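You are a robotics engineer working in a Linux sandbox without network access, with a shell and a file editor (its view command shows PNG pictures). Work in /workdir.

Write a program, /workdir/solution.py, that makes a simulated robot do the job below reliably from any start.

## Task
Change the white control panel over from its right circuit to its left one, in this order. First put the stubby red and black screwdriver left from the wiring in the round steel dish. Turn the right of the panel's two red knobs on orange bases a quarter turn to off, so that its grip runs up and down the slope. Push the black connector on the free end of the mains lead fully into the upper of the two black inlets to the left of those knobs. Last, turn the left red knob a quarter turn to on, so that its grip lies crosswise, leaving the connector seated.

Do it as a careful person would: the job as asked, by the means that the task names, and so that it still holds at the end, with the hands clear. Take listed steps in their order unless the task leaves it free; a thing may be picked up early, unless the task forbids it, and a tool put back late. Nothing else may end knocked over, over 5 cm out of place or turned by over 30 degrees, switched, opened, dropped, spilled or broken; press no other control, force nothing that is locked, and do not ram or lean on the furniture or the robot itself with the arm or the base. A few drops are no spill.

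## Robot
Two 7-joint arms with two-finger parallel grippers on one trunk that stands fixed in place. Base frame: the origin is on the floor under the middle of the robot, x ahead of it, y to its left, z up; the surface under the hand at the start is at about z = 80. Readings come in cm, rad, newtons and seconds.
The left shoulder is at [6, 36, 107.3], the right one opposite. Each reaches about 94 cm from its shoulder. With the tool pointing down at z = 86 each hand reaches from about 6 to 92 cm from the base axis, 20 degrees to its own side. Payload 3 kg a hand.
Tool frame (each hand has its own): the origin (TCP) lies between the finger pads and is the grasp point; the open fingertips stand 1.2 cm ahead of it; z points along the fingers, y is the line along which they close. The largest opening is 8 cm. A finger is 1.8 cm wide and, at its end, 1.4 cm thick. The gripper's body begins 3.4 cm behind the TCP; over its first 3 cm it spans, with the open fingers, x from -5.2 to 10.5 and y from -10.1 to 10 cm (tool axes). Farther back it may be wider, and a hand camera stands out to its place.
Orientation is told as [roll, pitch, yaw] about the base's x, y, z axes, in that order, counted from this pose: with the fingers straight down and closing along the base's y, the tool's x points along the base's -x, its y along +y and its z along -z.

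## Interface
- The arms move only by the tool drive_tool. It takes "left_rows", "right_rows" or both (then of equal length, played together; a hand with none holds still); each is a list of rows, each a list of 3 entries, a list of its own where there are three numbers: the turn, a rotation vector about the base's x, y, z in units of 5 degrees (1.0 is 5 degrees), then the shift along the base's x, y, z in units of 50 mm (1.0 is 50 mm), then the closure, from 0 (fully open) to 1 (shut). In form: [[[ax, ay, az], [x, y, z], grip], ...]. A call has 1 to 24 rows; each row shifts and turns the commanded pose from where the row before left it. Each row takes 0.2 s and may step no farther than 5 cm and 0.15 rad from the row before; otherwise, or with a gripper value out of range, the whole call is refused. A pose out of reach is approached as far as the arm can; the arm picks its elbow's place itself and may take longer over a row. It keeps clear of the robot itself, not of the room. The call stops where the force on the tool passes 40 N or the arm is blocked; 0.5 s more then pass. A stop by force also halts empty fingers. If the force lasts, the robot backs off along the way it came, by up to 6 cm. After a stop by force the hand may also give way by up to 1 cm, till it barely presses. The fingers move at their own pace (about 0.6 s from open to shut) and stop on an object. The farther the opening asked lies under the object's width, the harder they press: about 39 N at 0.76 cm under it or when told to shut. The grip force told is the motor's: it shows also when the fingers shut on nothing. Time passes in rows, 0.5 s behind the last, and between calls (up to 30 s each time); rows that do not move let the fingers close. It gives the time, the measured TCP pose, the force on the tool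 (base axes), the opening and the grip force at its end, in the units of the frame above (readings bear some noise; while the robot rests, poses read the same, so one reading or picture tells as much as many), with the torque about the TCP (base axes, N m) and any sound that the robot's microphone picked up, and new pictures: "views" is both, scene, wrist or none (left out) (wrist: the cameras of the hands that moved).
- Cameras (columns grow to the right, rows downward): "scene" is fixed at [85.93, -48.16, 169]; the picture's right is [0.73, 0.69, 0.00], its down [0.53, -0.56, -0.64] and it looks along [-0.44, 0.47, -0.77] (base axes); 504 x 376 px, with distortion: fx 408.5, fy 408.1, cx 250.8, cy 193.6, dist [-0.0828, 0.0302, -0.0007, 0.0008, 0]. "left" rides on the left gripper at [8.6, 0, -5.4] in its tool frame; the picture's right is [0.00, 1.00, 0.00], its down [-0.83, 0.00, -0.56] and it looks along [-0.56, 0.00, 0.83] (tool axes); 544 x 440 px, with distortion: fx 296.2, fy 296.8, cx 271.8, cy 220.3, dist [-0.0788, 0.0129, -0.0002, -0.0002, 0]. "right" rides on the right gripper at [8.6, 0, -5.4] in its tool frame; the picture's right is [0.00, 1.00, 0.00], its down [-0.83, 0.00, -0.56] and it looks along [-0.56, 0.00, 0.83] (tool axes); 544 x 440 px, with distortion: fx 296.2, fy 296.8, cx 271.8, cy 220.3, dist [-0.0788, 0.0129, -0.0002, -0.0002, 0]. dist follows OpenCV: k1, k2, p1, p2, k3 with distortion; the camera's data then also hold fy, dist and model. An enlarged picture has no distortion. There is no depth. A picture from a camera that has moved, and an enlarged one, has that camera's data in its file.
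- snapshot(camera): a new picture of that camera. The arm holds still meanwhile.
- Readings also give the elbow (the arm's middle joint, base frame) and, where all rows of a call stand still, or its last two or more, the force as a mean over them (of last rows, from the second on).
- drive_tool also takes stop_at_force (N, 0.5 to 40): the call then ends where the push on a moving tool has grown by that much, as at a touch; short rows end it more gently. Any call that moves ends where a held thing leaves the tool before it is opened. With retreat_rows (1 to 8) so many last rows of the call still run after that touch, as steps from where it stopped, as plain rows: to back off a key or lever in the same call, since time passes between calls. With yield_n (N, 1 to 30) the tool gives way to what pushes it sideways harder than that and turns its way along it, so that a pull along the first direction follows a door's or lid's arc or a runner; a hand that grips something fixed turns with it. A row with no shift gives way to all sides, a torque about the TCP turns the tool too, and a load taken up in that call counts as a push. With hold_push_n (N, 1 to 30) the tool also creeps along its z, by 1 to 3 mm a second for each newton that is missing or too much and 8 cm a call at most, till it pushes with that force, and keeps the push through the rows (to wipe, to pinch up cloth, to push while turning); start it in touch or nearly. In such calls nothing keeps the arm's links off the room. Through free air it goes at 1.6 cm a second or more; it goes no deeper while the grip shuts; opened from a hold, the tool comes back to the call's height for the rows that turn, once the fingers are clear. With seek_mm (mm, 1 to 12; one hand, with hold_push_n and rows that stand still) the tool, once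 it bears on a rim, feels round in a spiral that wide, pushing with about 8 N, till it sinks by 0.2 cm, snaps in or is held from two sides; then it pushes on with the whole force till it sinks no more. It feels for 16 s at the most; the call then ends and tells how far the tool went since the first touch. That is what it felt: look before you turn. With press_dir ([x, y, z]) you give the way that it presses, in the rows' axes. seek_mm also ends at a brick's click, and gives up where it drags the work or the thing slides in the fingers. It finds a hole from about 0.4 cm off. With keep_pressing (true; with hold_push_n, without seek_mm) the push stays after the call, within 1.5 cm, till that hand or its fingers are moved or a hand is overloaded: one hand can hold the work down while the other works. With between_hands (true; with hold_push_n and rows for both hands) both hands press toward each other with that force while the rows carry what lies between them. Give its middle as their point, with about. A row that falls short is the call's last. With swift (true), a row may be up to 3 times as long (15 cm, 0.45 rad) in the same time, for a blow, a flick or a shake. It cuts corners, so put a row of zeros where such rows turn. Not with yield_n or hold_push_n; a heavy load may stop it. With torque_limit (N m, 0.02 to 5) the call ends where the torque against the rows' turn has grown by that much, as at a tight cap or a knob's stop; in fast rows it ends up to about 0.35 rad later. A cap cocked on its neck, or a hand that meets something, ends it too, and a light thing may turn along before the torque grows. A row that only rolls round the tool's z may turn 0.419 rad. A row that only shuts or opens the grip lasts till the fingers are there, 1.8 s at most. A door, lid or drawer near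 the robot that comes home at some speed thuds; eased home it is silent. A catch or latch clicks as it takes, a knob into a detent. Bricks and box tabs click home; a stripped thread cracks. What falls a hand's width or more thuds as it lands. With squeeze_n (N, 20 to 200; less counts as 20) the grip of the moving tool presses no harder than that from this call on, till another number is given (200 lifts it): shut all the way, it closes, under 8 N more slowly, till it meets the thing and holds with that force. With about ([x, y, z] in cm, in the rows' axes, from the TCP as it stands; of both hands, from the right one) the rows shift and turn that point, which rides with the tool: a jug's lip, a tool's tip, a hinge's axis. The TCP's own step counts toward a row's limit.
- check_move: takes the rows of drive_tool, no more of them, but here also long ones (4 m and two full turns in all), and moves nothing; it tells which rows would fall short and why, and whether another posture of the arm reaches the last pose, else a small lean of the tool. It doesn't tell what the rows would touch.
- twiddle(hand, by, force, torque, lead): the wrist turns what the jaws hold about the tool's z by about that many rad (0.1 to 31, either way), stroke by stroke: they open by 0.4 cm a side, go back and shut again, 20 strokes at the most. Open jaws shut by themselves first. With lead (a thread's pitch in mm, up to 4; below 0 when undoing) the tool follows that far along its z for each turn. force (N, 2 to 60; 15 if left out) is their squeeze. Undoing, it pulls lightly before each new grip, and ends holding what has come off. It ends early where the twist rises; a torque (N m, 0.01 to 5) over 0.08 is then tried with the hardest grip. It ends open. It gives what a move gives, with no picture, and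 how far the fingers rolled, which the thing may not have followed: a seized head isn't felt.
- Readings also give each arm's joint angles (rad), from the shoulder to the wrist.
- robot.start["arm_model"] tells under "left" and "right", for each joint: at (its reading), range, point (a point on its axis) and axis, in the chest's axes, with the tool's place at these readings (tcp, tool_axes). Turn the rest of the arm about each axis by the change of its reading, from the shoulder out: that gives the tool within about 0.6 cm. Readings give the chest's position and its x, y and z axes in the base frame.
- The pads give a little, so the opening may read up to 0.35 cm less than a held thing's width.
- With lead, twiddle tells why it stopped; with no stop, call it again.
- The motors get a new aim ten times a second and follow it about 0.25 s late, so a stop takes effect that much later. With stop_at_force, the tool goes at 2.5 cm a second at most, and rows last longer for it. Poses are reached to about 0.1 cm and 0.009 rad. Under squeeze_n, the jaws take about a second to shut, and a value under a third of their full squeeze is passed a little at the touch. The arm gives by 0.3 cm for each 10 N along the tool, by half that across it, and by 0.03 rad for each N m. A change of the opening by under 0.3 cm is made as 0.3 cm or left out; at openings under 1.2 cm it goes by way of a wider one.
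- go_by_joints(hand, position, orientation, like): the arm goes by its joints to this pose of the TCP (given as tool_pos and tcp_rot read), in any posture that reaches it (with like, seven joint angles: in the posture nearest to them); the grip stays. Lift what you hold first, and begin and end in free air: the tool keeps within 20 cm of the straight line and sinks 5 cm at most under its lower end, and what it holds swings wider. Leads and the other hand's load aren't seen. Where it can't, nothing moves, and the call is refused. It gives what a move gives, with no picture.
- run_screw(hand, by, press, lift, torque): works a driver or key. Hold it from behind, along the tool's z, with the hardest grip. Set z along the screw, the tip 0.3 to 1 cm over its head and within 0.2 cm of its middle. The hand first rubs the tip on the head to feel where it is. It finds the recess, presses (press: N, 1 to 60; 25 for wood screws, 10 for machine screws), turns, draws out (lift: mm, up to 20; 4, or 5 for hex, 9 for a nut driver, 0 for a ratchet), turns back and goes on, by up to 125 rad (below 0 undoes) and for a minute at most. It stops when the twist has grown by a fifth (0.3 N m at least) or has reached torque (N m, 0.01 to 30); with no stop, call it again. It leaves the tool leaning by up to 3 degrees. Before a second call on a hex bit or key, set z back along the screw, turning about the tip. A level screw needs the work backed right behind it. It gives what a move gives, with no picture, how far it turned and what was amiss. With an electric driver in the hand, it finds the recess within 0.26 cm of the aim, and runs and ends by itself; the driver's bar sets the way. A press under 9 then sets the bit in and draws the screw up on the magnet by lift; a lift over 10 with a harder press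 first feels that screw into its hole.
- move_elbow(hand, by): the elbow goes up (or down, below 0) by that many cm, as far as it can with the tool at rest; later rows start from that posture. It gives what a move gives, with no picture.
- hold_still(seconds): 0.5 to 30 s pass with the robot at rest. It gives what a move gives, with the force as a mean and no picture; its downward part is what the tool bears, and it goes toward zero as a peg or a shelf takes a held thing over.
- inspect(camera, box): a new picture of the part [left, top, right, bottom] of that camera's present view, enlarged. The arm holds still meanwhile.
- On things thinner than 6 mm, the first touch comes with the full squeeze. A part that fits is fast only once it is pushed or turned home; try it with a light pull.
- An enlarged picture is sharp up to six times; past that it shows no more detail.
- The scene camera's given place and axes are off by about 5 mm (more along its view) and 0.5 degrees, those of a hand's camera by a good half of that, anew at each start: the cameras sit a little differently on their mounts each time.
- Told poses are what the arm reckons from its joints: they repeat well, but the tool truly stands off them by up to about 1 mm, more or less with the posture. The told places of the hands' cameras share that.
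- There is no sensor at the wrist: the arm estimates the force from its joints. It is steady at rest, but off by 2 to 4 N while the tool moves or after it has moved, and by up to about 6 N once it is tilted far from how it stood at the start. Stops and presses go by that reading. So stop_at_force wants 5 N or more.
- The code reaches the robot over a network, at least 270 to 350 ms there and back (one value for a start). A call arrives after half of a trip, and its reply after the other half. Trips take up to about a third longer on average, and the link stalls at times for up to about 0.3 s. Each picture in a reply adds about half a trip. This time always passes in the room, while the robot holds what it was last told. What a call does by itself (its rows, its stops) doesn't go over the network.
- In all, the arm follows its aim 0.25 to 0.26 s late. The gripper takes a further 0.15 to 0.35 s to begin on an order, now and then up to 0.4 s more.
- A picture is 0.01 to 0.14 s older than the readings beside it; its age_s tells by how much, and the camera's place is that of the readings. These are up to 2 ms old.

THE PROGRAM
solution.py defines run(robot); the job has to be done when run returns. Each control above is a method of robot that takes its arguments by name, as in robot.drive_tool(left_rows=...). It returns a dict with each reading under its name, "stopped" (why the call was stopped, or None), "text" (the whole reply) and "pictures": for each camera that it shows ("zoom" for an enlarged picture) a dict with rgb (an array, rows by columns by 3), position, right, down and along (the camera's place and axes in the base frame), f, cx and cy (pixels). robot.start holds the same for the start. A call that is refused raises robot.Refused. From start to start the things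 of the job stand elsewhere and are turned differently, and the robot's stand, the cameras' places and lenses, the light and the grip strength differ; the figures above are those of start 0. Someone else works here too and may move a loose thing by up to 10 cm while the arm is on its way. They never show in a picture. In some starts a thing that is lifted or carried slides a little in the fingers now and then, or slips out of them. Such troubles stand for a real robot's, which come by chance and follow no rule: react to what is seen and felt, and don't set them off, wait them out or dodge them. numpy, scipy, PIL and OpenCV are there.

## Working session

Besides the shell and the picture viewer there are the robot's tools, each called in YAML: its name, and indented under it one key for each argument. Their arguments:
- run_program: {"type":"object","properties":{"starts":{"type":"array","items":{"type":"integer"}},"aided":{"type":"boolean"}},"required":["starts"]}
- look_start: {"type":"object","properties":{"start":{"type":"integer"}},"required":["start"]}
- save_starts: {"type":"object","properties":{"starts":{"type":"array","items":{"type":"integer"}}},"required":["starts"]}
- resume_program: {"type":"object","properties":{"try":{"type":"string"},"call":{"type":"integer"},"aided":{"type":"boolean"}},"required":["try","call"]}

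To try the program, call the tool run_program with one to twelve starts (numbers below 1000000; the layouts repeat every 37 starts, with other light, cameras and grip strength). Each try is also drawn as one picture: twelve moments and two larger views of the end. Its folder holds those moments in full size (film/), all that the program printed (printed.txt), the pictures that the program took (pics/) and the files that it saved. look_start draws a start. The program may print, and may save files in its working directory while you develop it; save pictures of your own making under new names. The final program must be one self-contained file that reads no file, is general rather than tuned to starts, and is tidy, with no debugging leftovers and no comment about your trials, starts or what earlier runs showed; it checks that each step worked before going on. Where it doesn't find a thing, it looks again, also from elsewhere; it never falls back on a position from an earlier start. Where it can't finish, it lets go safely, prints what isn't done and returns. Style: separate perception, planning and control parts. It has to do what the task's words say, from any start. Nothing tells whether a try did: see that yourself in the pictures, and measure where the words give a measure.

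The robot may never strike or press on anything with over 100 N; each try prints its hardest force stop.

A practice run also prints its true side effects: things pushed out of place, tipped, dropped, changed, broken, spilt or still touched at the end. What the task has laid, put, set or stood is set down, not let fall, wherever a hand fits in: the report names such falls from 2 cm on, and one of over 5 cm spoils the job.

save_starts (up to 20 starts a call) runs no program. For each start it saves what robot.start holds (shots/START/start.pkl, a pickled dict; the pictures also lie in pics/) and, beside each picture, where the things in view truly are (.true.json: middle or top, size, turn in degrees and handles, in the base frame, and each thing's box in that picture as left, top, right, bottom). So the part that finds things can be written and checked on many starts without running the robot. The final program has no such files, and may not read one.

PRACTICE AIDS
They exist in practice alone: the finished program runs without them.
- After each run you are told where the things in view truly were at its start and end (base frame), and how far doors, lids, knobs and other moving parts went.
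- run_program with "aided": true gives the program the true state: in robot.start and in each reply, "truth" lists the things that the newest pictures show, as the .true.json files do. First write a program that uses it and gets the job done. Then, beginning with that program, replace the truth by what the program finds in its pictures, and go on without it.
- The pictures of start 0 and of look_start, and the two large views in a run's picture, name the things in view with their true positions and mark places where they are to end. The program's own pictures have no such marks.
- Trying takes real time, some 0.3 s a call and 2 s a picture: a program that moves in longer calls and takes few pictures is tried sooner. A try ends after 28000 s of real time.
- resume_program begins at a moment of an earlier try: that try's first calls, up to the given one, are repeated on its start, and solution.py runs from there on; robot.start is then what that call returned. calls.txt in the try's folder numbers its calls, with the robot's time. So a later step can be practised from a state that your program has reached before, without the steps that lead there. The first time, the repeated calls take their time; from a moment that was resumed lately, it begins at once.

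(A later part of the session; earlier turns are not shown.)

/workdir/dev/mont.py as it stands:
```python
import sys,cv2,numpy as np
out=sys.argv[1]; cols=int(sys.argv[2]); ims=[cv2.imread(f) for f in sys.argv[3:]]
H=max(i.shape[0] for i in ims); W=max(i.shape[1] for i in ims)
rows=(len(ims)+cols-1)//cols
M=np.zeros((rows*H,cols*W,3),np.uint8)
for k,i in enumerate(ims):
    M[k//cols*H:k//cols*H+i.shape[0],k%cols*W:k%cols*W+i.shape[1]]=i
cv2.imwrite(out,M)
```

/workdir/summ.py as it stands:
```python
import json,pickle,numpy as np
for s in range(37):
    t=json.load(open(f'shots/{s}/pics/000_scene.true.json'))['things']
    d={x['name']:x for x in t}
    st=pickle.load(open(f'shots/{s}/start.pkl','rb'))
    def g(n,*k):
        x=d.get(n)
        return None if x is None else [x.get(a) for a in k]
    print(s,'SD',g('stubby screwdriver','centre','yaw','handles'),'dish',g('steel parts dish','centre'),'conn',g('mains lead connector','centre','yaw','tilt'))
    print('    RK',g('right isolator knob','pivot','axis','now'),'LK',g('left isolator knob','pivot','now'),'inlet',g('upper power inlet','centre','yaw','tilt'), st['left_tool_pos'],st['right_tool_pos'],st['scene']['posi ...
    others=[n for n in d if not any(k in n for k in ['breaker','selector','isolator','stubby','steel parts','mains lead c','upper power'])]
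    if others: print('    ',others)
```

View /workdir/viz/m.png

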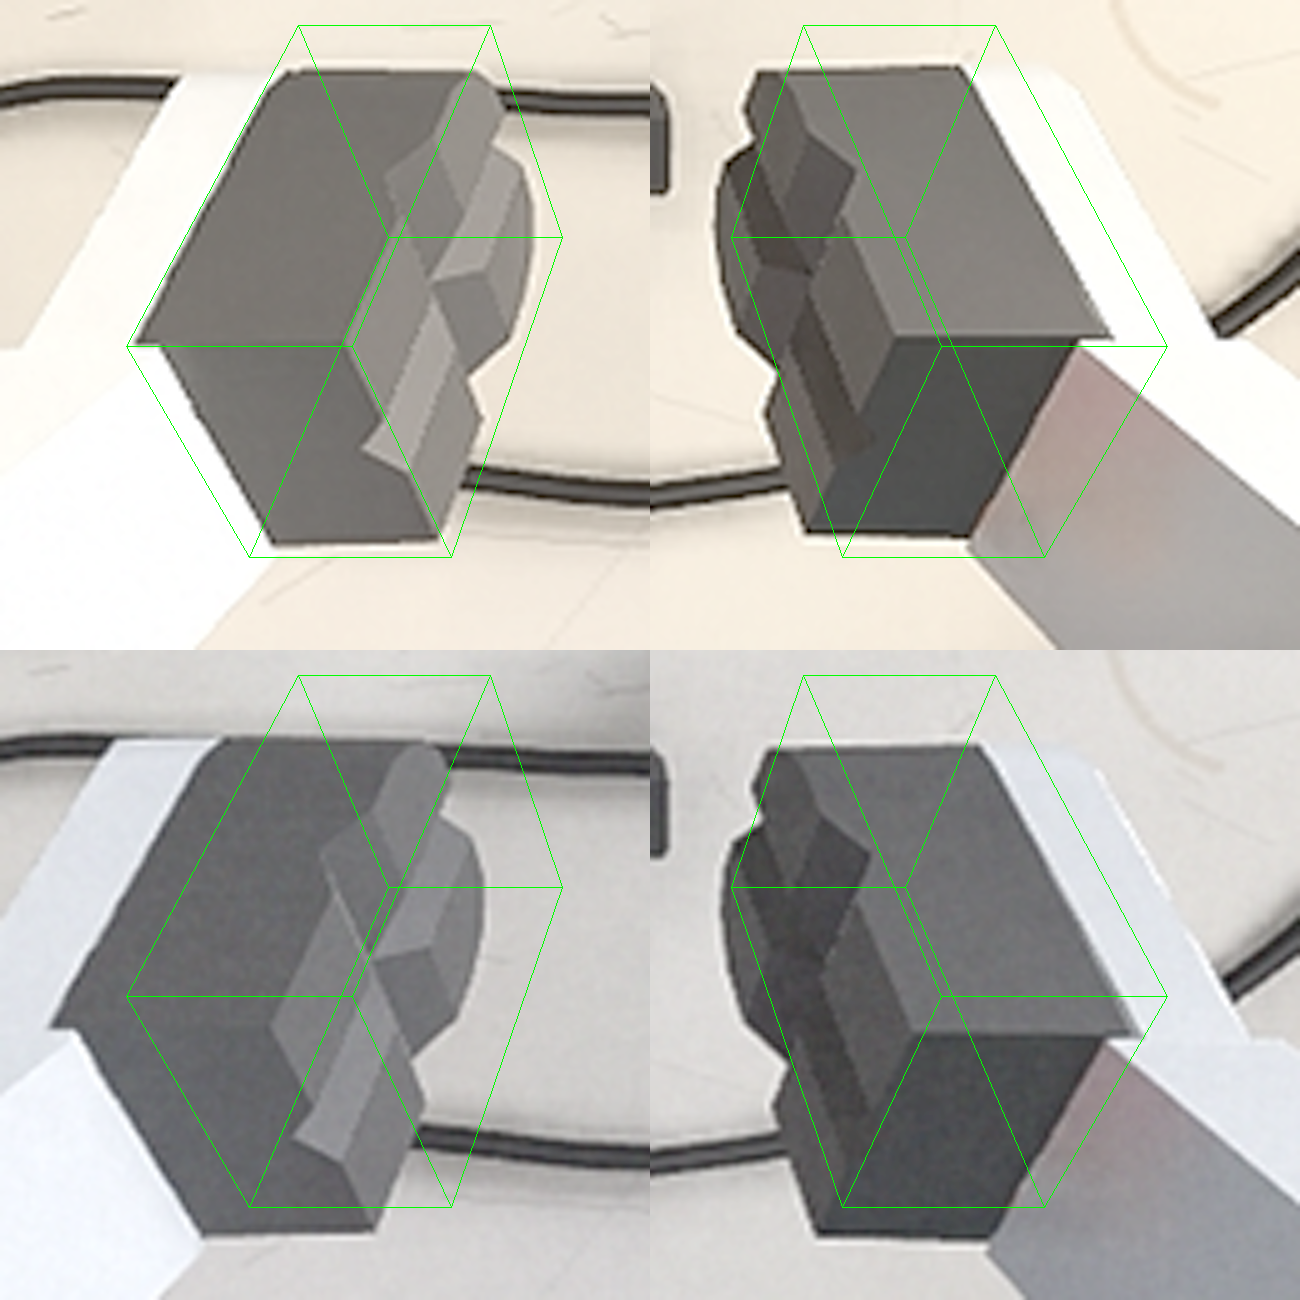

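```bash
cd /workdir; ls; ls dev runs viz; cat dev/lib.py
```

```text
dev
pics
runs
shots
solution.py
start0
summ.py
viz
dev:
base.py
e1.py
e2.py
e3.py
e4.py
e5.py
e6.py
e7.py
kin.py
lib.py
mont.py
t1.py
t2.py
v1.py

runs:
002_start1
004_start0
005_start0
006_start0
007_start0
008_start0
009_start0
010_start0
010_start13
010_start16
010_start22
010_start4
010_start8

viz:
left.png
m.png
m2.png
scene0.png
scene18.png
scene27.png
scene36.png
scene9.png
import numpy as np, cv2, pickle
from scipy.spatial.transform import Rotation as Rot
R0=np.diag([-1.,1.,-1.])
CAM_P=np.array([8.6,0,-5.4]); 
_a=np.array([-0.563,0,0.8264]); _r=np.array([0,1.,0]); _d=np.cross(_a,_r)
CAM_R=np.column_stack([_r,_d,_a])
def unit(v):
    v=np.asarray(v,float); return v/np.linalg.norm(v)
def frame(z,y):
    z=unit(z); y=np.asarray(y,float); y=unit(y-z*(y@z)); return np.column_stack([np.cross(y,z),y,z])
def cam_pose(target,along,right,dist):
    a=unit(along); r=np.asarray(right,float); r=unit(r-a*(r@a)); C=np.column_stack([r,np.cross(a,r),a])
    R=C@CAM_R.T
    return np.asarray(target)-a*dist-R@CAM_P,R
class Bot:
    def __init__(s,robot):
        s.r=robot; s.last=robot.start; s.grip={'left':0.,'right':0.}; s.n=0
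        for h in s.grip:
            if s.last[h+'_width']<7.5: s.grip[h]=1.0
    def pose(s,h):
        return np.array(s.last[h+'_tool_pos']),Rot.from_euler('xyz',s.last[h+'_tcp_rot']).as_matrix()@R0
    def rows(s,h,p,R,step=4.,turn=.13,grip=None):
        p0,Ra=s.pose(h); g=s.grip[h] if grip is None else grip
        d=np.asarray(p)-p0; w=Rot.from_matrix(R@Ra.T).as_rotvec()
        n=max(1,int(np.ceil(max(np.linalg.norm(d)/step,np.linalg.norm(w)/turn))))
        return [[list(np.degrees(w)/5/n),list(d/5/n),g]]*n
    def drive(s,h,rows,**k):
        s.last=s.r.drive_tool(**{h+'_rows':rows},**k); s.grip[h]=rows[-1][2]
        if s.last['stopped']: print('STOP',s.last['stopped'])
        return s.last
    def move(s,h,p,R=None,step=4.,turn=.13,grip=None,**k):
        if R is None: R=s.pose(h)[1]
        rows=s.rows(h,p,R,step,turn,grip)
        for i in range(0,len(rows),24):
            s.drive(h,rows[i:i+24],**k)
            if s.last['stopped']: break
        q,Q=s.pose(h)
        print(h,'at',q,'err',np.round(q-p,2),round(np.linalg.norm(Rot.from_matrix(R@Q.T).as_rotvec()),3),'F',s.last[h+'_ft_force'],'J',s.last[h+'_joint angles'])
    def setgrip(s,h,g,**k):
        s.drive(h,[[[0,0,0],[0,0,0],g]]*2,**k); print('grip',s.last[h+'_width'],s.last[h+'_grasp_force'])
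    def save(s,name,pic):
        cv2.imwrite(name+'.png',pic['rgb'][...,::-1]); pickle.dump((pic,{k:v for k,v in s.last.items() if k!='pictures'}),open(name+'.pkl','wb'))
    def snap(s,cam,name):
        r=s.r.snapshot(camera=cam); s.save(name,r['pictures'][cam]); return r['pictures'][cam]
    def zoom(s,cam,box,name):
        r=s.r.inspect(camera=cam,box=[int(b) for b in box]); s.save(name,r['pictures']['zoom']); return r['pictures']['zoom']
    def truth(s):
        return {t['name']:t for t in s.r.start['truth']['things']} if isinstance(s.r.start['truth'],dict) else {t['name']:t for t in s.r.start['truth']}
def skew(v): return np.array([[0,-v[2],v[1]],[v[2],0,-v[0]],[-v[1],v[0],0]])
def rotvec_of(R):
    return cv2.Rodrigues(np.ascontiguousarray(R))[0].ravel()
def rot(axis,deg):
    return cv2.Rodrigues(unit(axis)*np.radians(deg))[0]
class Arm:
    def __init__(s,start,hand):
        m=start['arm_model'][hand]
        C=np.array(start['chest axes']).T; o=np.array(start['chest position'])
        s.q0=np.array(m['at']); s.lo,s.hi=np.array(m['range']).T
        s.pt=np.array(m['point'])@C.T+o; s.ax=np.array([unit(C@a) for a in m['axis']])
        s.tcp=C@m['tcp']+o; U,_,V=np.linalg.svd(C@np.array(m['tool_axes']).T); s.R=U@V
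        s.K=[skew(a) for a in s.ax]; s.K2=[k@k for k in s.K]
    def fk(s,q):
        R=np.eye(3); t=np.zeros(3); P=np.empty((7,3)); A=np.empty((7,3)); d=q-s.q0
        for i in range(7):
            P[i]=R@s.pt[i]+t; A[i]=R@s.ax[i]
            R=R@(np.eye(3)+np.sin(d[i])*s.K[i]+(1-np.cos(d[i]))*s.K2[i]); t=P[i]-R@s.pt[i]
        return R@s.tcp+t,R@s.R,P,A
    def ik(s,p,R,q,iters=60,margin=0.05,center=0.0):
        q=np.array(q,float); lo=s.lo+margin; hi=s.hi-margin
        for k in range(iters):
            p1,R1,P,A=s.fk(q); e=np.r_[(p-p1)/30,rotvec_of(R@R1.T)]; err=np.linalg.norm(e)
            if err<2e-3 and (center==0 or k>iters//2): break
            J=np.vstack([np.cross(A,p1-P).T/30,A.T])
            if err>0.4: e*=0.4/err
            u=(2*q-lo-hi)/(hi-lo); g=-center*u**5 if k<iters//2 else np.zeros(7)
            w=np.ones(7)
            for _ in range(2):
                Jw=J*w; pinv=Jw.T@np.linalg.inv(Jw@Jw.T+2e-3*np.eye(6))
                dq=w*(pinv@(e-Jw@g)+g)
                blocked=((q<=lo)&(dq<0))|((q>=hi)&(dq>0))
                if not blocked.any(): break
                w[blocked]=0
            q=np.clip(q+dq,lo,hi)
        return q,err
def rpy(R): return [float(v) for v in Rot.from_matrix(R@R0).as_euler('xyz')]
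def gojoint(b,arm,h,p,R,seed=None):
    q,e=arm.ik(np.array(p,float),R,np.array(b.last[h+'_joint angles']) if seed is None else seed,center=0.3)
    print('ik',np.round(q,2),round(e,4))
    b.last=b.r.go_by_joints(hand=h,position=[float(v) for v in p],orientation=rpy(R),like=[float(v) for v in q])
    print(h,'joints',b.last[h+'_tool_pos'],b.last[h+'_joint angles'],b.last['stopped'],b.last['clock'])
def grip_pose(c,C,at,th,cam):
    # C columns: axis, side, top. cam=+1: camera on top/nose side
    t=np.radians(th); z=np.sin(t)*C[:,0]-np.cos(t)*C[:,2]; x=cam*(np.cos(t)*C[:,0]+np.sin(t)*C[:,2])
    return c+C@np.array(at),np.column_stack([x,np.cross(z,x),z])
def side_grip(c,C,at,th,side):
    t=np.radians(th); z=np.sin(t)*C[:,0]-side*np.cos(t)*C[:,1]; x=-np.cos(t)*C[:,0]-side*np.sin(t)*C[:,1]
    return c+C@np.array(at),np.column_stack([x,np.cross(z,x),z])
def tnow(b,name):
    t=b.last.get('truth'); t=t['things'] if isinstance(t,dict) else t
    for x in t or []:
        if x['name']==name: return {k:v for k,v in x.items() if k in('centre','yaw','tilt','now')}
def brief(b,h):
    t=b.last['text'].split('\n')
    print(' | '.join(l for l in t if not any(k in l for k in ('chest','elbow','joint')) and not l.startswith('left' if h=='right' else 'right')))
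```

```bash
cd /workdir; cat dev/e4.py; echo ------; cat dev/e6.py; echo -----; cat dev/e7.py; cat shots/0/pics/000_scene.true.json | head -c 3000
```

```text
def run(robot):
    b=Bot(robot); T=b.truth(); arms={h:Arm(robot.start,h) for h in ('left','right')}
    con=np.array(T['mains lead connector']['centre']); inl=np.array(T['upper power inlet']['centre'])
    n=unit([np.sin(np.radians(44)),0,-np.cos(np.radians(44))]); Y=np.array([0,1.,0]); u=np.cross(n,Y)
    C=np.column_stack([[0,1,0],[-1,0,0],[0,0,1.]])
    GA=([1.2,0,0.58],-25,1)
    p,R=grip_pose(con,C,*GA)
    b.move('left',p-R[:,2]*8,R,grip=0.45)
    b.move('left',p,R,step=2)
    b.setgrip('left',1)
    b.move('left',p+[0,0,6],R,step=2)
    c2=np.array([52,6,102.]); C2=rot([0,0,1],-35)@rot([1,0,0],-20)@C
    p,R=grip_pose(c2,C2,*GA)
    b.move('left',p,R,step=2.5)
    b.zoom('left',[172,250,372,410],'a4z')
    pb,Rb=side_grip(c2,C2,[-0.8,0,0],65,-1)
    gojoint(b,arms['right'],'right',pb-Rb[:,2]*10+[0,0,3],Rb)
    b.move('right',pb-Rb[:,2]*7,Rb,grip=0.4)
    b.snap('right','b0'); print(tnow(b,'mains lead connector'))
    b.move('right',pb,Rb,step=1.5,stop_at_force=10)
    b.snap('right','b1'); b.zoom('scene',[170,90,370,250],'s0')
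    b.setgrip('right',1); print(b.last['text'])
    b.setgrip('left',0.4)
    b.move('left',p-R[:,2]*6,R,step=2)
    b.snap('left','a5'); b.zoom('right',[172,250,372,410],'b2z')
    b.move('left',p-R[:,2]*12+[-5,15,8],R,step=3)
    Ci=np.column_stack([n,Y,u])
    face=inl-1.05*n
    pi,Ri=side_grip(face-(3.25+1.5)*n,Ci,[-0.8,0,0],65,-1)
    b.move('right',pi-8*n,Ri,step=3)
    b.move('right',pi,Ri,step=2,stop_at_force=10)
    b.snap('right','b3')
    pv,Rv=cam_pose(face-2*n,unit(-Y+0.5*n-0.3*u),u,24)
    gojoint(b,arms['left'],'left',pv,Rv)
    b.snap('left','a6');b.zoom('left',[192,160,352,280],'a6z')
    print(b.last['text'])
------
def run(robot):
    b=Bot(robot); b.grip={'left':0.4,'right':1.0}; arms={h:None for h in ('left','right')}
    n=unit([np.sin(np.radians(44)),0,-np.cos(np.radians(44))]); Y=np.array([0,1.,0]); u=np.cross(n,Y)
    p0,R=b.pose('right')
    b.drive('right',[[[0,0,0],list(n*0.5/5),1]]*5)
    for k in range(16):
        b.drive('right',[[[0,0,0],list(n*0.12/5),1]]+[[[0,0,0],[0,0,0],1]]*3)
        F=np.array(b.last['right_mean force'])
        print('cmd',round(2.5+.12*(k+1),2),'depth',round((b.pose('right')[0]-p0)@n,2),'F',round(F@n,1),F,[l for l in b.last['text'].split('\n') if 'sound' in l or 'click' in l])
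        if F@n<-32 or b.last['stopped']: break
    b.zoom('left',[192,160,352,280],'a8z'); print(tnow(b,'mains lead connector'))
    b.drive('right',[[[0,0,0],list(-n*0.35/5),1]]*2); brief(b,'right')
    b.setgrip('right',0.55); brief(b,'right')
    p,R=b.pose('right')
    b.move('right',p-5*R[:,2],R,step=1.5)
    b.move('right',p-9*R[:,2]+[-2,0,7],R,step=2)
    b.zoom('left',[192,160,352,280],'a9z'); print(tnow(b,'mains lead connector'))
    b.move('left',[55,30,122],R0,step=3)
    kn=np.array([73.5,-22.6,101.1])
    Rk=frame(n,-u)
    print(Rk[:,0])
    b.move('right',kn-n*12,Rk,step=3,grip=0.75)
    b.snap('right','k0')
    b.move('right',kn-n*2.5,Rk,step=3)
    b.zoom('right',[152,180,392,400],'k1')
    b.move('right',kn+n*1.0,Rk,step=0.3,stop_at_force=8); brief(b,'right'); print('depth',(b.pose('right')[0]-kn)@n)
    b.zoom('right',[152,220,392,440],'k2')
    b.move('right',b.pose('right')[0]-n*0.25,Rk)
    b.setgrip('right',1)
    for k in range(10):
        b.drive('right',[[list(-n*1.0),[0,0,0],1]]*2+[[[0,0,0],[0,0,0],1]]*2)
        print(-10*(k+1),np.round(np.degrees(rotvec_of(b.pose('right')[1]@Rk.T)@n),1),'T',round(np.array(b.last['right_ft_torque'])@n,2),b.last['right_mean force'],b.last['right_width'],[l for l in b.last['text'].split('\n') if 'sound' in l or 'click' in l])
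    b.setgrip('right',0.75)
    b.move('right',kn-n*10,step=2)
    b.snap('right','k3'); print(tnow(b,'right isolator knob'))
-----
def both(b,goals):
    rl=b.rows('left',*goals['left']); rr=b.rows('right',*goals['right']); n=max(len(rl),len(rr))
    f=lambda r:[[list(np.array(r[0][0])*len(r)/n),list(np.array(r[0][1])*len(r)/n),r[0][2]]]*n
    b.last=b.r.drive_tool(left_rows=f(rl),right_rows=f(rr))
def run(robot):
    b=Bot(robot); T=b.truth(); arms={h:Arm(robot.start,h) for h in ('left','right')}
    pickle.dump(T,open('truth.pkl','wb'))
    inl=np.array(T['upper power inlet']['centre'])
    n=unit([np.sin(np.radians(44)),0,-np.cos(np.radians(44))]); Y=np.array([0,1.,0]); u=np.cross(n,Y)
    ym=np.clip(inl[1]-2,-12,12)
    both(b,{h:cam_pose([inl[0]-44,ym+s*20,80],[0.0,0,-1],Y,44) for h,s in (('left',1),('right',-1))})
    for h in arms:
        b.snap(h,'survey_'+h); b.zoom(h,[72,270,472,410],'fing_'+h)
    b.snap('scene','survey_scene')
    b.move('left',[42,45,120],R0)
    for k,(tg,al,rt,d) in enumerate([(inl-5*Y+4*u,n,Y,30),(inl-7*Y+3*u,unit(n+.45*Y),u*0.3+Y,24),(inl+2*u,unit(n-.5*u),Y,22)]):
        p,R=cam_pose(tg,al,rt,d); b.move('right',p,R); b.snap('right','panel%d'%k)
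        b.zoom('right',[122,60,422,300],'panel%dz'%k)
    sd=np.array(T['stubby screwdriver']['centre'])
    p,R=cam_pose(sd,[0.2,0,-1],Y,26); b.move('right',p+[0,0,12],R); b.move('right',p,R); b.snap('right','sd')
    di=np.array(T['steel parts dish']['centre'])
    p,R=cam_pose(di+[4,0,0],[0.2,0,-1],Y,30); b.move('right',p,R); b.snap('right','dish')
{"time_s": 0.0, "things": [{"name": "stubby screwdriver", "centre": [24.4, -9.1, 81.6], "size": [9.5, 3.6, 3.3], "yaw": 99.0, "tilt": 0, "foot_top_z": [80.0, 83.3], "handles": [[24.8, -11.7, 81.6]], "box": [172, 192, 199, 215]}, {"name": "steel parts dish", "centre": [28.9, -32.8, 82.1], "size": [15.0, 14.6, 4.2], "yaw": 91.0, "tilt": 0, "foot_top_z": [80.0, 84.2], "box": [91, 233, 154, 290]}, {"name": "right isolator knob", "centre": [74.1, -22.6, 100.6], "handles": [[73.5, -22.6, 101.1]], "moves": "turns", "axis": [0.69, 0.0, -0.72], "pivot": [74.2, -22.6, 100.4], "now": 90.0, "shut_open": [0.0, 90.0], "box": [286, 315, 318, 341]}, {"name": "mains lead connector", "centre": [47.8, 24.4, 81.0], "size": [2.8, 2.0, 6.5], "yaw": 0.0, "tilt": 90, "foot_top_z": [80.0, 82.0], "box": [321, 171, 340, 188]}, {"name": "upper power inlet", "centre": [77.4, -4.9, 99.6], "size": [5.0, 2.4, 2.1], "yaw": -90.0, "tilt": 44, "foot_top_z": [98.0, 101.2], "box": [365, 265, 384, 284]}, {"name": "left isolator knob", "centre": [74.0, -14.3, 100.6], "handles": [[73.5, -14.3, 101.1]], "moves": "turns", "axis": [0.69, 0.0, -0.72], "pivot": [74.2, -14.3, 100.4], "now": 0.0, "shut_open": [0.0, 90.0], "box": [316, 283, 347, 306]}, {"name": "first selector knob", "centre": [80.0, 3.6, 105.3], "handles": [[79.5, 3.6, 105.7]], "moves": "turns", "axis": [0.69, 0.0, -0.72], "pivot": [80.3, 3.6, 104.9], "now": 0.0, "shut_open": [0.0, 45.0], "box": [412, 236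, 429, 248]}, {"name": "first breaker switch", "centre": [85.2, 4.4, 109.5], "handles": [[85.0, 4.4, 109.5]], "moves": "turns", "axis": [0.0, 1.0, 0.0], "pivot": [86.3, 4.4, 109.3], "now": -0.0, "shut_open": [0.0, 76.0], "box": [452, 239, 465, 246]}, {"name": "second breaker switch", "centre": [85.2, 2.6, 109.5], "handles": [[85.0, 2.6, 109.5]], "moves": "turns", "axis": [0.0, 1.0, 0.0], "pivot": [86.3, 2.6, 109.3], "now": -0.0, "shut_open": [0.0, 76.0], "box": [448, 245, 460, 253]}, {"name": "third breaker switch", "centre": [85.2, 0.8, 109.5], "handles": [[85.0, 0.8, 109.5]], "moves": "turns", "axis": [0.0, 1.0, 0.0], "pivot": [86.3, 0.8, 109.3], "now": -0.0, "shut_open": [0.0, 76.0], "box": [443, 252, 456, 260]}, {"name": "fourth breaker switch", "centre": [85.2, -1.0, 109.5], "handles": [[85.0, -1.0, 109.5]], "moves": "turns", "axis": [0.0, 1.0, 0.0], "pivot": [86.3, -1.0, 109.3], "now": -0.0, "shut_open": [0.0, 76.0], "box": [438, 259, 451, 267]}, {"name": "second selector knob", "centre": [80.0, -3.1, 105.3], "handles": [[79.5, -3.1, 105.7]], "moves": "turns", "axis": [0.69, 0.0, -0.72], "pivot": [80.3, -3.1, 104.9], "now": 0.0, "shut_open": [0.0, 45.0], "box": [393, 258, 410, 272]}, {"name": "fifth breaker switch", "centre": [85.2, -2.8, 109.5], "handles": [[85.0, -2.8, 109.5]], "moves": "turns", "axis": [0.0, 1.0, 0.0], "pivot": [86.3, -2.8, 109.3], "now": -0.0, "shut_open": [0.0, 76.0], "box": [433, 266, 446, 274]}, {"name": "sixth breaker switch", "centre": [85.2, -4.6, 109.5], "handles": [[85.0, -4.6, 109.5]], "mov
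```

View /workdir/start0/pics/000_scene.png

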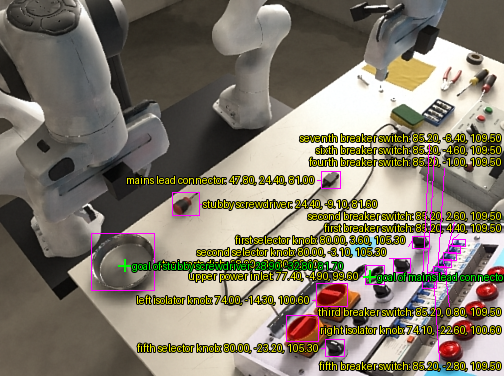

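```bash
cd /workdir; python dev/mont.py viz/m.png 3 runs/010_start0/survey_left.png runs/010_start0/survey_right.png runs/010_start0/panel0.png runs/010_start13/survey_left.png runs/010_start13/survey_right.png runs/010_start13/panel0.png runs/010_start16/survey_left.png runs/010_start16/survey_right.png runs/010_start16/panel0.png; python summ.py | head -50
```

```text
0 SD [[24.4, -9.1, 81.6], 99.0, [[24.8, -11.7, 81.6]]] dish [[28.9, -32.8, 82.1]] conn [[47.8, 24.4, 81.0], 0.0, 90]
    RK [[74.2, -22.6, 100.4], [0.69, 0.0, -0.72], 90.0] LK [[74.2, -14.3, 100.4], 0.0] inlet [[77.4, -4.9, 99.6], -90.0, 44] [59.18, 18.43, 127.06] [44.7, -34.16, 122.32] [ 85.93 -48.16 169.  ]
1 SD [[24.5, -7.7, 81.6], 27.0, [[22.2, -8.9, 81.6]]] dish [[40.3, -28.1, 82.1]] conn [[47.8, 29.4, 81.0], 0.0, 90]
    RK [[74.2, -17.6, 100.4], [0.69, 0.0, -0.72], 90.0] LK [[74.2, -9.3, 100.4], 0.0] inlet [[77.4, 0.1, 99.6], -90.0, 44] [45.67, 16.11, 125.79] [45.39, -25.26, 130.31] [ 80.73 -54.19 165.43]
2 SD [[40.8, 5.5, 81.6], -71.0, [[39.9, 7.9, 81.6]]] dish [[34.4, -21.5, 82.1]] conn [[52.8, 34.4, 81.0], 0.0, 90]
    RK [[79.2, -12.6, 100.4], [0.69, 0.0, -0.72], 90.0] LK [[79.2, -4.3, 100.4], 0.0] inlet [[82.4, 5.1, 99.6], -90.0, 44] [55.08, 30.37, 129.21] [52.04, -20.65, 122.43] [ 86.57  54.5  164.42]
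     ['steel armature plate', 'earth leakage switch', 'supply changeover knob']
3 SD [[48.6, 11.4, 81.6], 50.0, [[46.9, 9.4, 81.6]]] dish [[43.7, -22.4, 82.1]] conn [[57.8, 39.4, 81.0], 0.0, 90]
    RK [[84.2, -7.6, 100.4], [0.69, 0.0, -0.72], 90.0] LK [[84.2, 0.7, 100.4], 0.0] inlet [[87.4, 10.1, 99.6], -90.0, 44] [47.18, 23.15, 129.08] [56.71, -16.76, 127.69] [ 85.63 -49.29 168.09]
     ['earth leakage switch']
4 SD [[39.6, 10.9, 81.6], -82.0, [[39.2, 13.5, 81.6]]] dish [[49.0, -19.1, 82.1]] conn [[57.8, 39.4, 81.0], 0.0, 90]
    RK [[84.2, -7.6, 100.4], [0.69, 0.0, -0.72], 90.0] LK [[84.2, 0.7, 100.4], 0.0] inlet [[87.4, 10.1, 99.6], -90.0, 44] [49.63, 22.8, 131.66] [58.84, -24.25, 125.26] [ 96.37  32.56 177.52]
     ['supply changeover knob']
5 SD [[44.9, 5.1, 81.6], -43.0, [[43.0, 6.9, 81.6]]] dish [[29.4, 1.1, 82.1]] conn [[52.8, 34.4, 81.0], 0.0, 90]
    RK [[79.2, -12.6, 100.4], [0.69, 0.0, -0.72], 90.0] LK [[79.2, -4.3, 100.4], 0.0] inlet [[82.4, 5.1, 99.6], -90.0, 44] [44.33, 26.88, 132.46] [52.14, -20.28, 124.57] [ 91.02  65.29 160.51]
     ['steel armature plate', 'earth leakage switch', 'orange earth leakage test button', 'supply changeover knob']
6 SD [[45.3, -2.0, 81.6], -127.0, [[46.9, 0.1, 81.6]]] dish [[42.9, -16.5, 82.1]] conn [[52.8, 29.4, 81.0], 0.0, 90]
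    RK [[79.2, -17.6, 100.4], [0.69, 0.0, -0.72], 90.0] LK [[79.2, -9.3, 100.4], 0.0] inlet [[82.4, 0.1, 99.6], -90.0, 44] [60.87, 26.99, 127.11] [46.0, -24.01, 127.21] [ 88.55  37.71 176.17]
     ['spray bottle trigger']
7 SD [[30.9, 38.9, 81.6], -83.0, [[30.6, 41.5, 81.6]]] dish [[33.0, 3.6, 82.1]] conn [[52.8, 54.4, 81.0], 0.0, 90]
    RK [[79.2, 7.4, 100.4], [0.69, 0.0, -0.72], 90.0] LK [[79.2, 15.7, 100.4], 0.0] inlet [[82.4, 25.1, 99.6], -90.0, 44] [42.82, 49.37, 126.06] [48.5, 1.74, 128.26] [ 85.85 -13.61 176.86]
8 SD [[32.7, -5.5, 81.6], -133.0, [[34.5, -3.6, 81.6]]] dish [[30.5, -23.2, 82.1]] conn [[47.8, 29.4, 81.0], 0.0, 90]
    RK [[74.2, -17.6, 100.4], [0.69, 0.0, -0.72], 90.0] LK [[74.2, -9.3, 100.4], 0.0] inlet [[77.4, 0.1, 99.6], -90.0, 44] [61.62, 19.36, 125.66] [45.2, -27.89, 127.36] [ 84.35 -60.7  152.93]
9 SD [[41.3, -1.4, 81.6], -110.0, [[42.2, 1.0, 81.6]]] dish [[34.0, -24.6, 82.1]] conn [[52.8, 34.4, 81.0], 0.0, 90]
    RK [[79.2, -12.6, 100.4], [0.69, 0.0, -0.72], 90.0] LK [[79.2, -4.3, 100.4], 0.0] inlet [[82.4, 5.1, 99.6], -90.0, 44] [54.12, 23.68, 124.44] [51.7, -21.94, 128.83] [ 90.94 -35.96 171.84]
10 SD [[44.0, 0.9, 81.6], -173.0, [[46.6, 1.2, 81.6]]] dish [[31.9, -22.6, 82.1]] conn [[52.8, 34.4, 81.0], 0.0, 90]
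    RK [[79.2, -12.6, 100.4], [0.69, 0.0, -0.72], 90.0] LK [[79.2, -4.3, 100.4], 0.0] inlet [[82.4, 5.1, 99.6], -90.0, 44] [63.25, 23.82, 125.23] [62.23, -19.55, 126.68] [ 12.94 -68.89 149.21]
     ['earth leakage switch']
11 SD [[46.8, 5.9, 81.6], 59.0, [[45.5, 3.7, 81.6]]] dish [[32.6, -18.5, 82.1]] conn [[52.8, 24.4, 81.0], 0.0, 90]
    RK [[79.2, -22.6, 100.4], [0.69, 0.0, -0.72], 90.0] LK [[79.2, -14.3, 100.4], 0.0] inlet [[82.4, -4.9, 99.6], -90.0, 44] [52.48, 22.4, 123.31] [54.69, -28.66, 127.52] [ 89.07  52.66 164.94]
     ['earth leakage switch', 'steel armature plate', 'orange earth leakage test button']
12 SD [[32.3, -2.0, 81.6], 89.0, [[32.3, -4.6, 81.6]]] dish [[35.2, -26.6, 82.1]] conn [[52.8, 34.4, 81.0], 0.0, 90]
    RK [[79.2, -12.6, 100.4], [0.69, 0.0, -0.72], 90.0] LK [[79.2, -4.3, 100.4], 0.0] inlet [[82.4, 5.1, 99.6], -90.0, 44] [54.36, 23.45, 129.43] [46.03, -15.31, 132.95] [ 89.9  -52.68 163.51]
13 SD [[32.5, 6.2, 81.6], -54.0, [[31.0, 8.3, 81.6]]] dish [[41.9, -15.8, 82.1]] conn [[52.8, 34.4, 81.0], 0.0, 90]
    RK [[79.2, -12.6, 100.4], [0.69, 0.0, -0.72], 90.0] LK [[79.2, -4.3, 100.4], 0.0] inlet [[82.4, 5.1, 99.6], -90.0, 44] [51.9, 22.04, 122.76] [51.6, -19.03, 122.23] [ 47.76  84.49 150.77]
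     ['steel armature plate', 'earth leakage switch']
14 SD [[24.6, 13.1, 81.6], 41.0, [[22.7, 11.4, 81.6]]] dish [[29.4, -11.0, 82.1]] conn [[47.8, 29.4, 81.0], 0.0, 90]
    RK [[74.2, -17.6, 100.4], [0.69, 0.0, -0.72], 90.0] LK [[74.2, -9.3, 100.4], 0.0] inlet [[77.4, 0.1, 99.6], -90.0, 44] [49.57, 26.47, 124.14] [50.32, -26.03, 127.72] [ 93.39 -53.4  152.31]
     ['earth leakage switch', 'orange earth leakage test button']
15 SD [[38.2, 16.5, 81.6], -118.0, [[39.4, 18.8, 81.6]]] dish [[32.9, -7.1, 82.1]] conn [[52.8, 34.4, 81.0], 0.0, 90]
    RK [[79.2, -12.6, 100.4], [0.69, 0.0, -0.72], 90.0] LK [[79.2, -4.3, 100.4], 0.0] inlet [[82.4, 5.1, 99.6], -90.0, 44] [46.8, 30.61, 123.74] [59.85, -20.09, 124.84] [ 44.91 -59.36 165.53]
     ['earth leakage switch', 'orange earth leakage test button', 'steel armature plate']
16 SD [[51.4, -12.5, 81.6], -94.0, [[51.6, -9.9, 81.6]]] dish [[47.2, -32.9, 82.1]] conn [[62.8, 14.4, 81.0], 0.0, 90]
    RK [[89.2, -32.6, 100.4], [0.69, 0.0, -0.72], 90.0] LK [[89.2, -24.3, 100.4], 0.0] inlet [[92.4, -14.9, 99.6], -90.0, 44] [58.72, 11.54, 122.35] [48.35, -30.18, 129.77] [ 70.9  -83.59 155.75]
     ['mains lead']
17 SD [[40.0, 6.7, 81.6], 148.0, [[42.2, 5.3, 81.6]]] dish [[44.5, -13.7, 82.1]] conn [[57.8, 29.4, 81.0], 0.0, 90]
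    RK [[84.2, -17.6, 100.4], [0.69, 0.0, -0.72], 90.0] LK [[84.2, -9.3, 100.4], 0.0] inlet [[87.4, 0.1, 99.6], -90.0, 44] [53.52, 27.18, 129.65] [47.43, -22.78, 129.13] [ 74.05 -44.61 177.56]
18 SD [[34.2, -0.7, 81.6], 176.0, [[36.8, -0.9, 81.6]]] dish [[39.2, -20.1, 82.1]] conn [[57.8, 39.4, 81.0], 0.0, 90]
    RK [[84.2, -7.6, 100.4], [0.69, 0.0, -0.72], 90.0] LK [[84.2, 0.7, 100.4], 0.0] inlet [[87.4, 10.1, 99.6], -90.0, 44] [49.81, 26.08, 133.14] [59.87, -20.51, 126.11] [ 94.28  48.53 171.35]
     ['earth leakage switch', 'steel armature plate', 'supply changeover knob', 'orange earth leakage test button']
```

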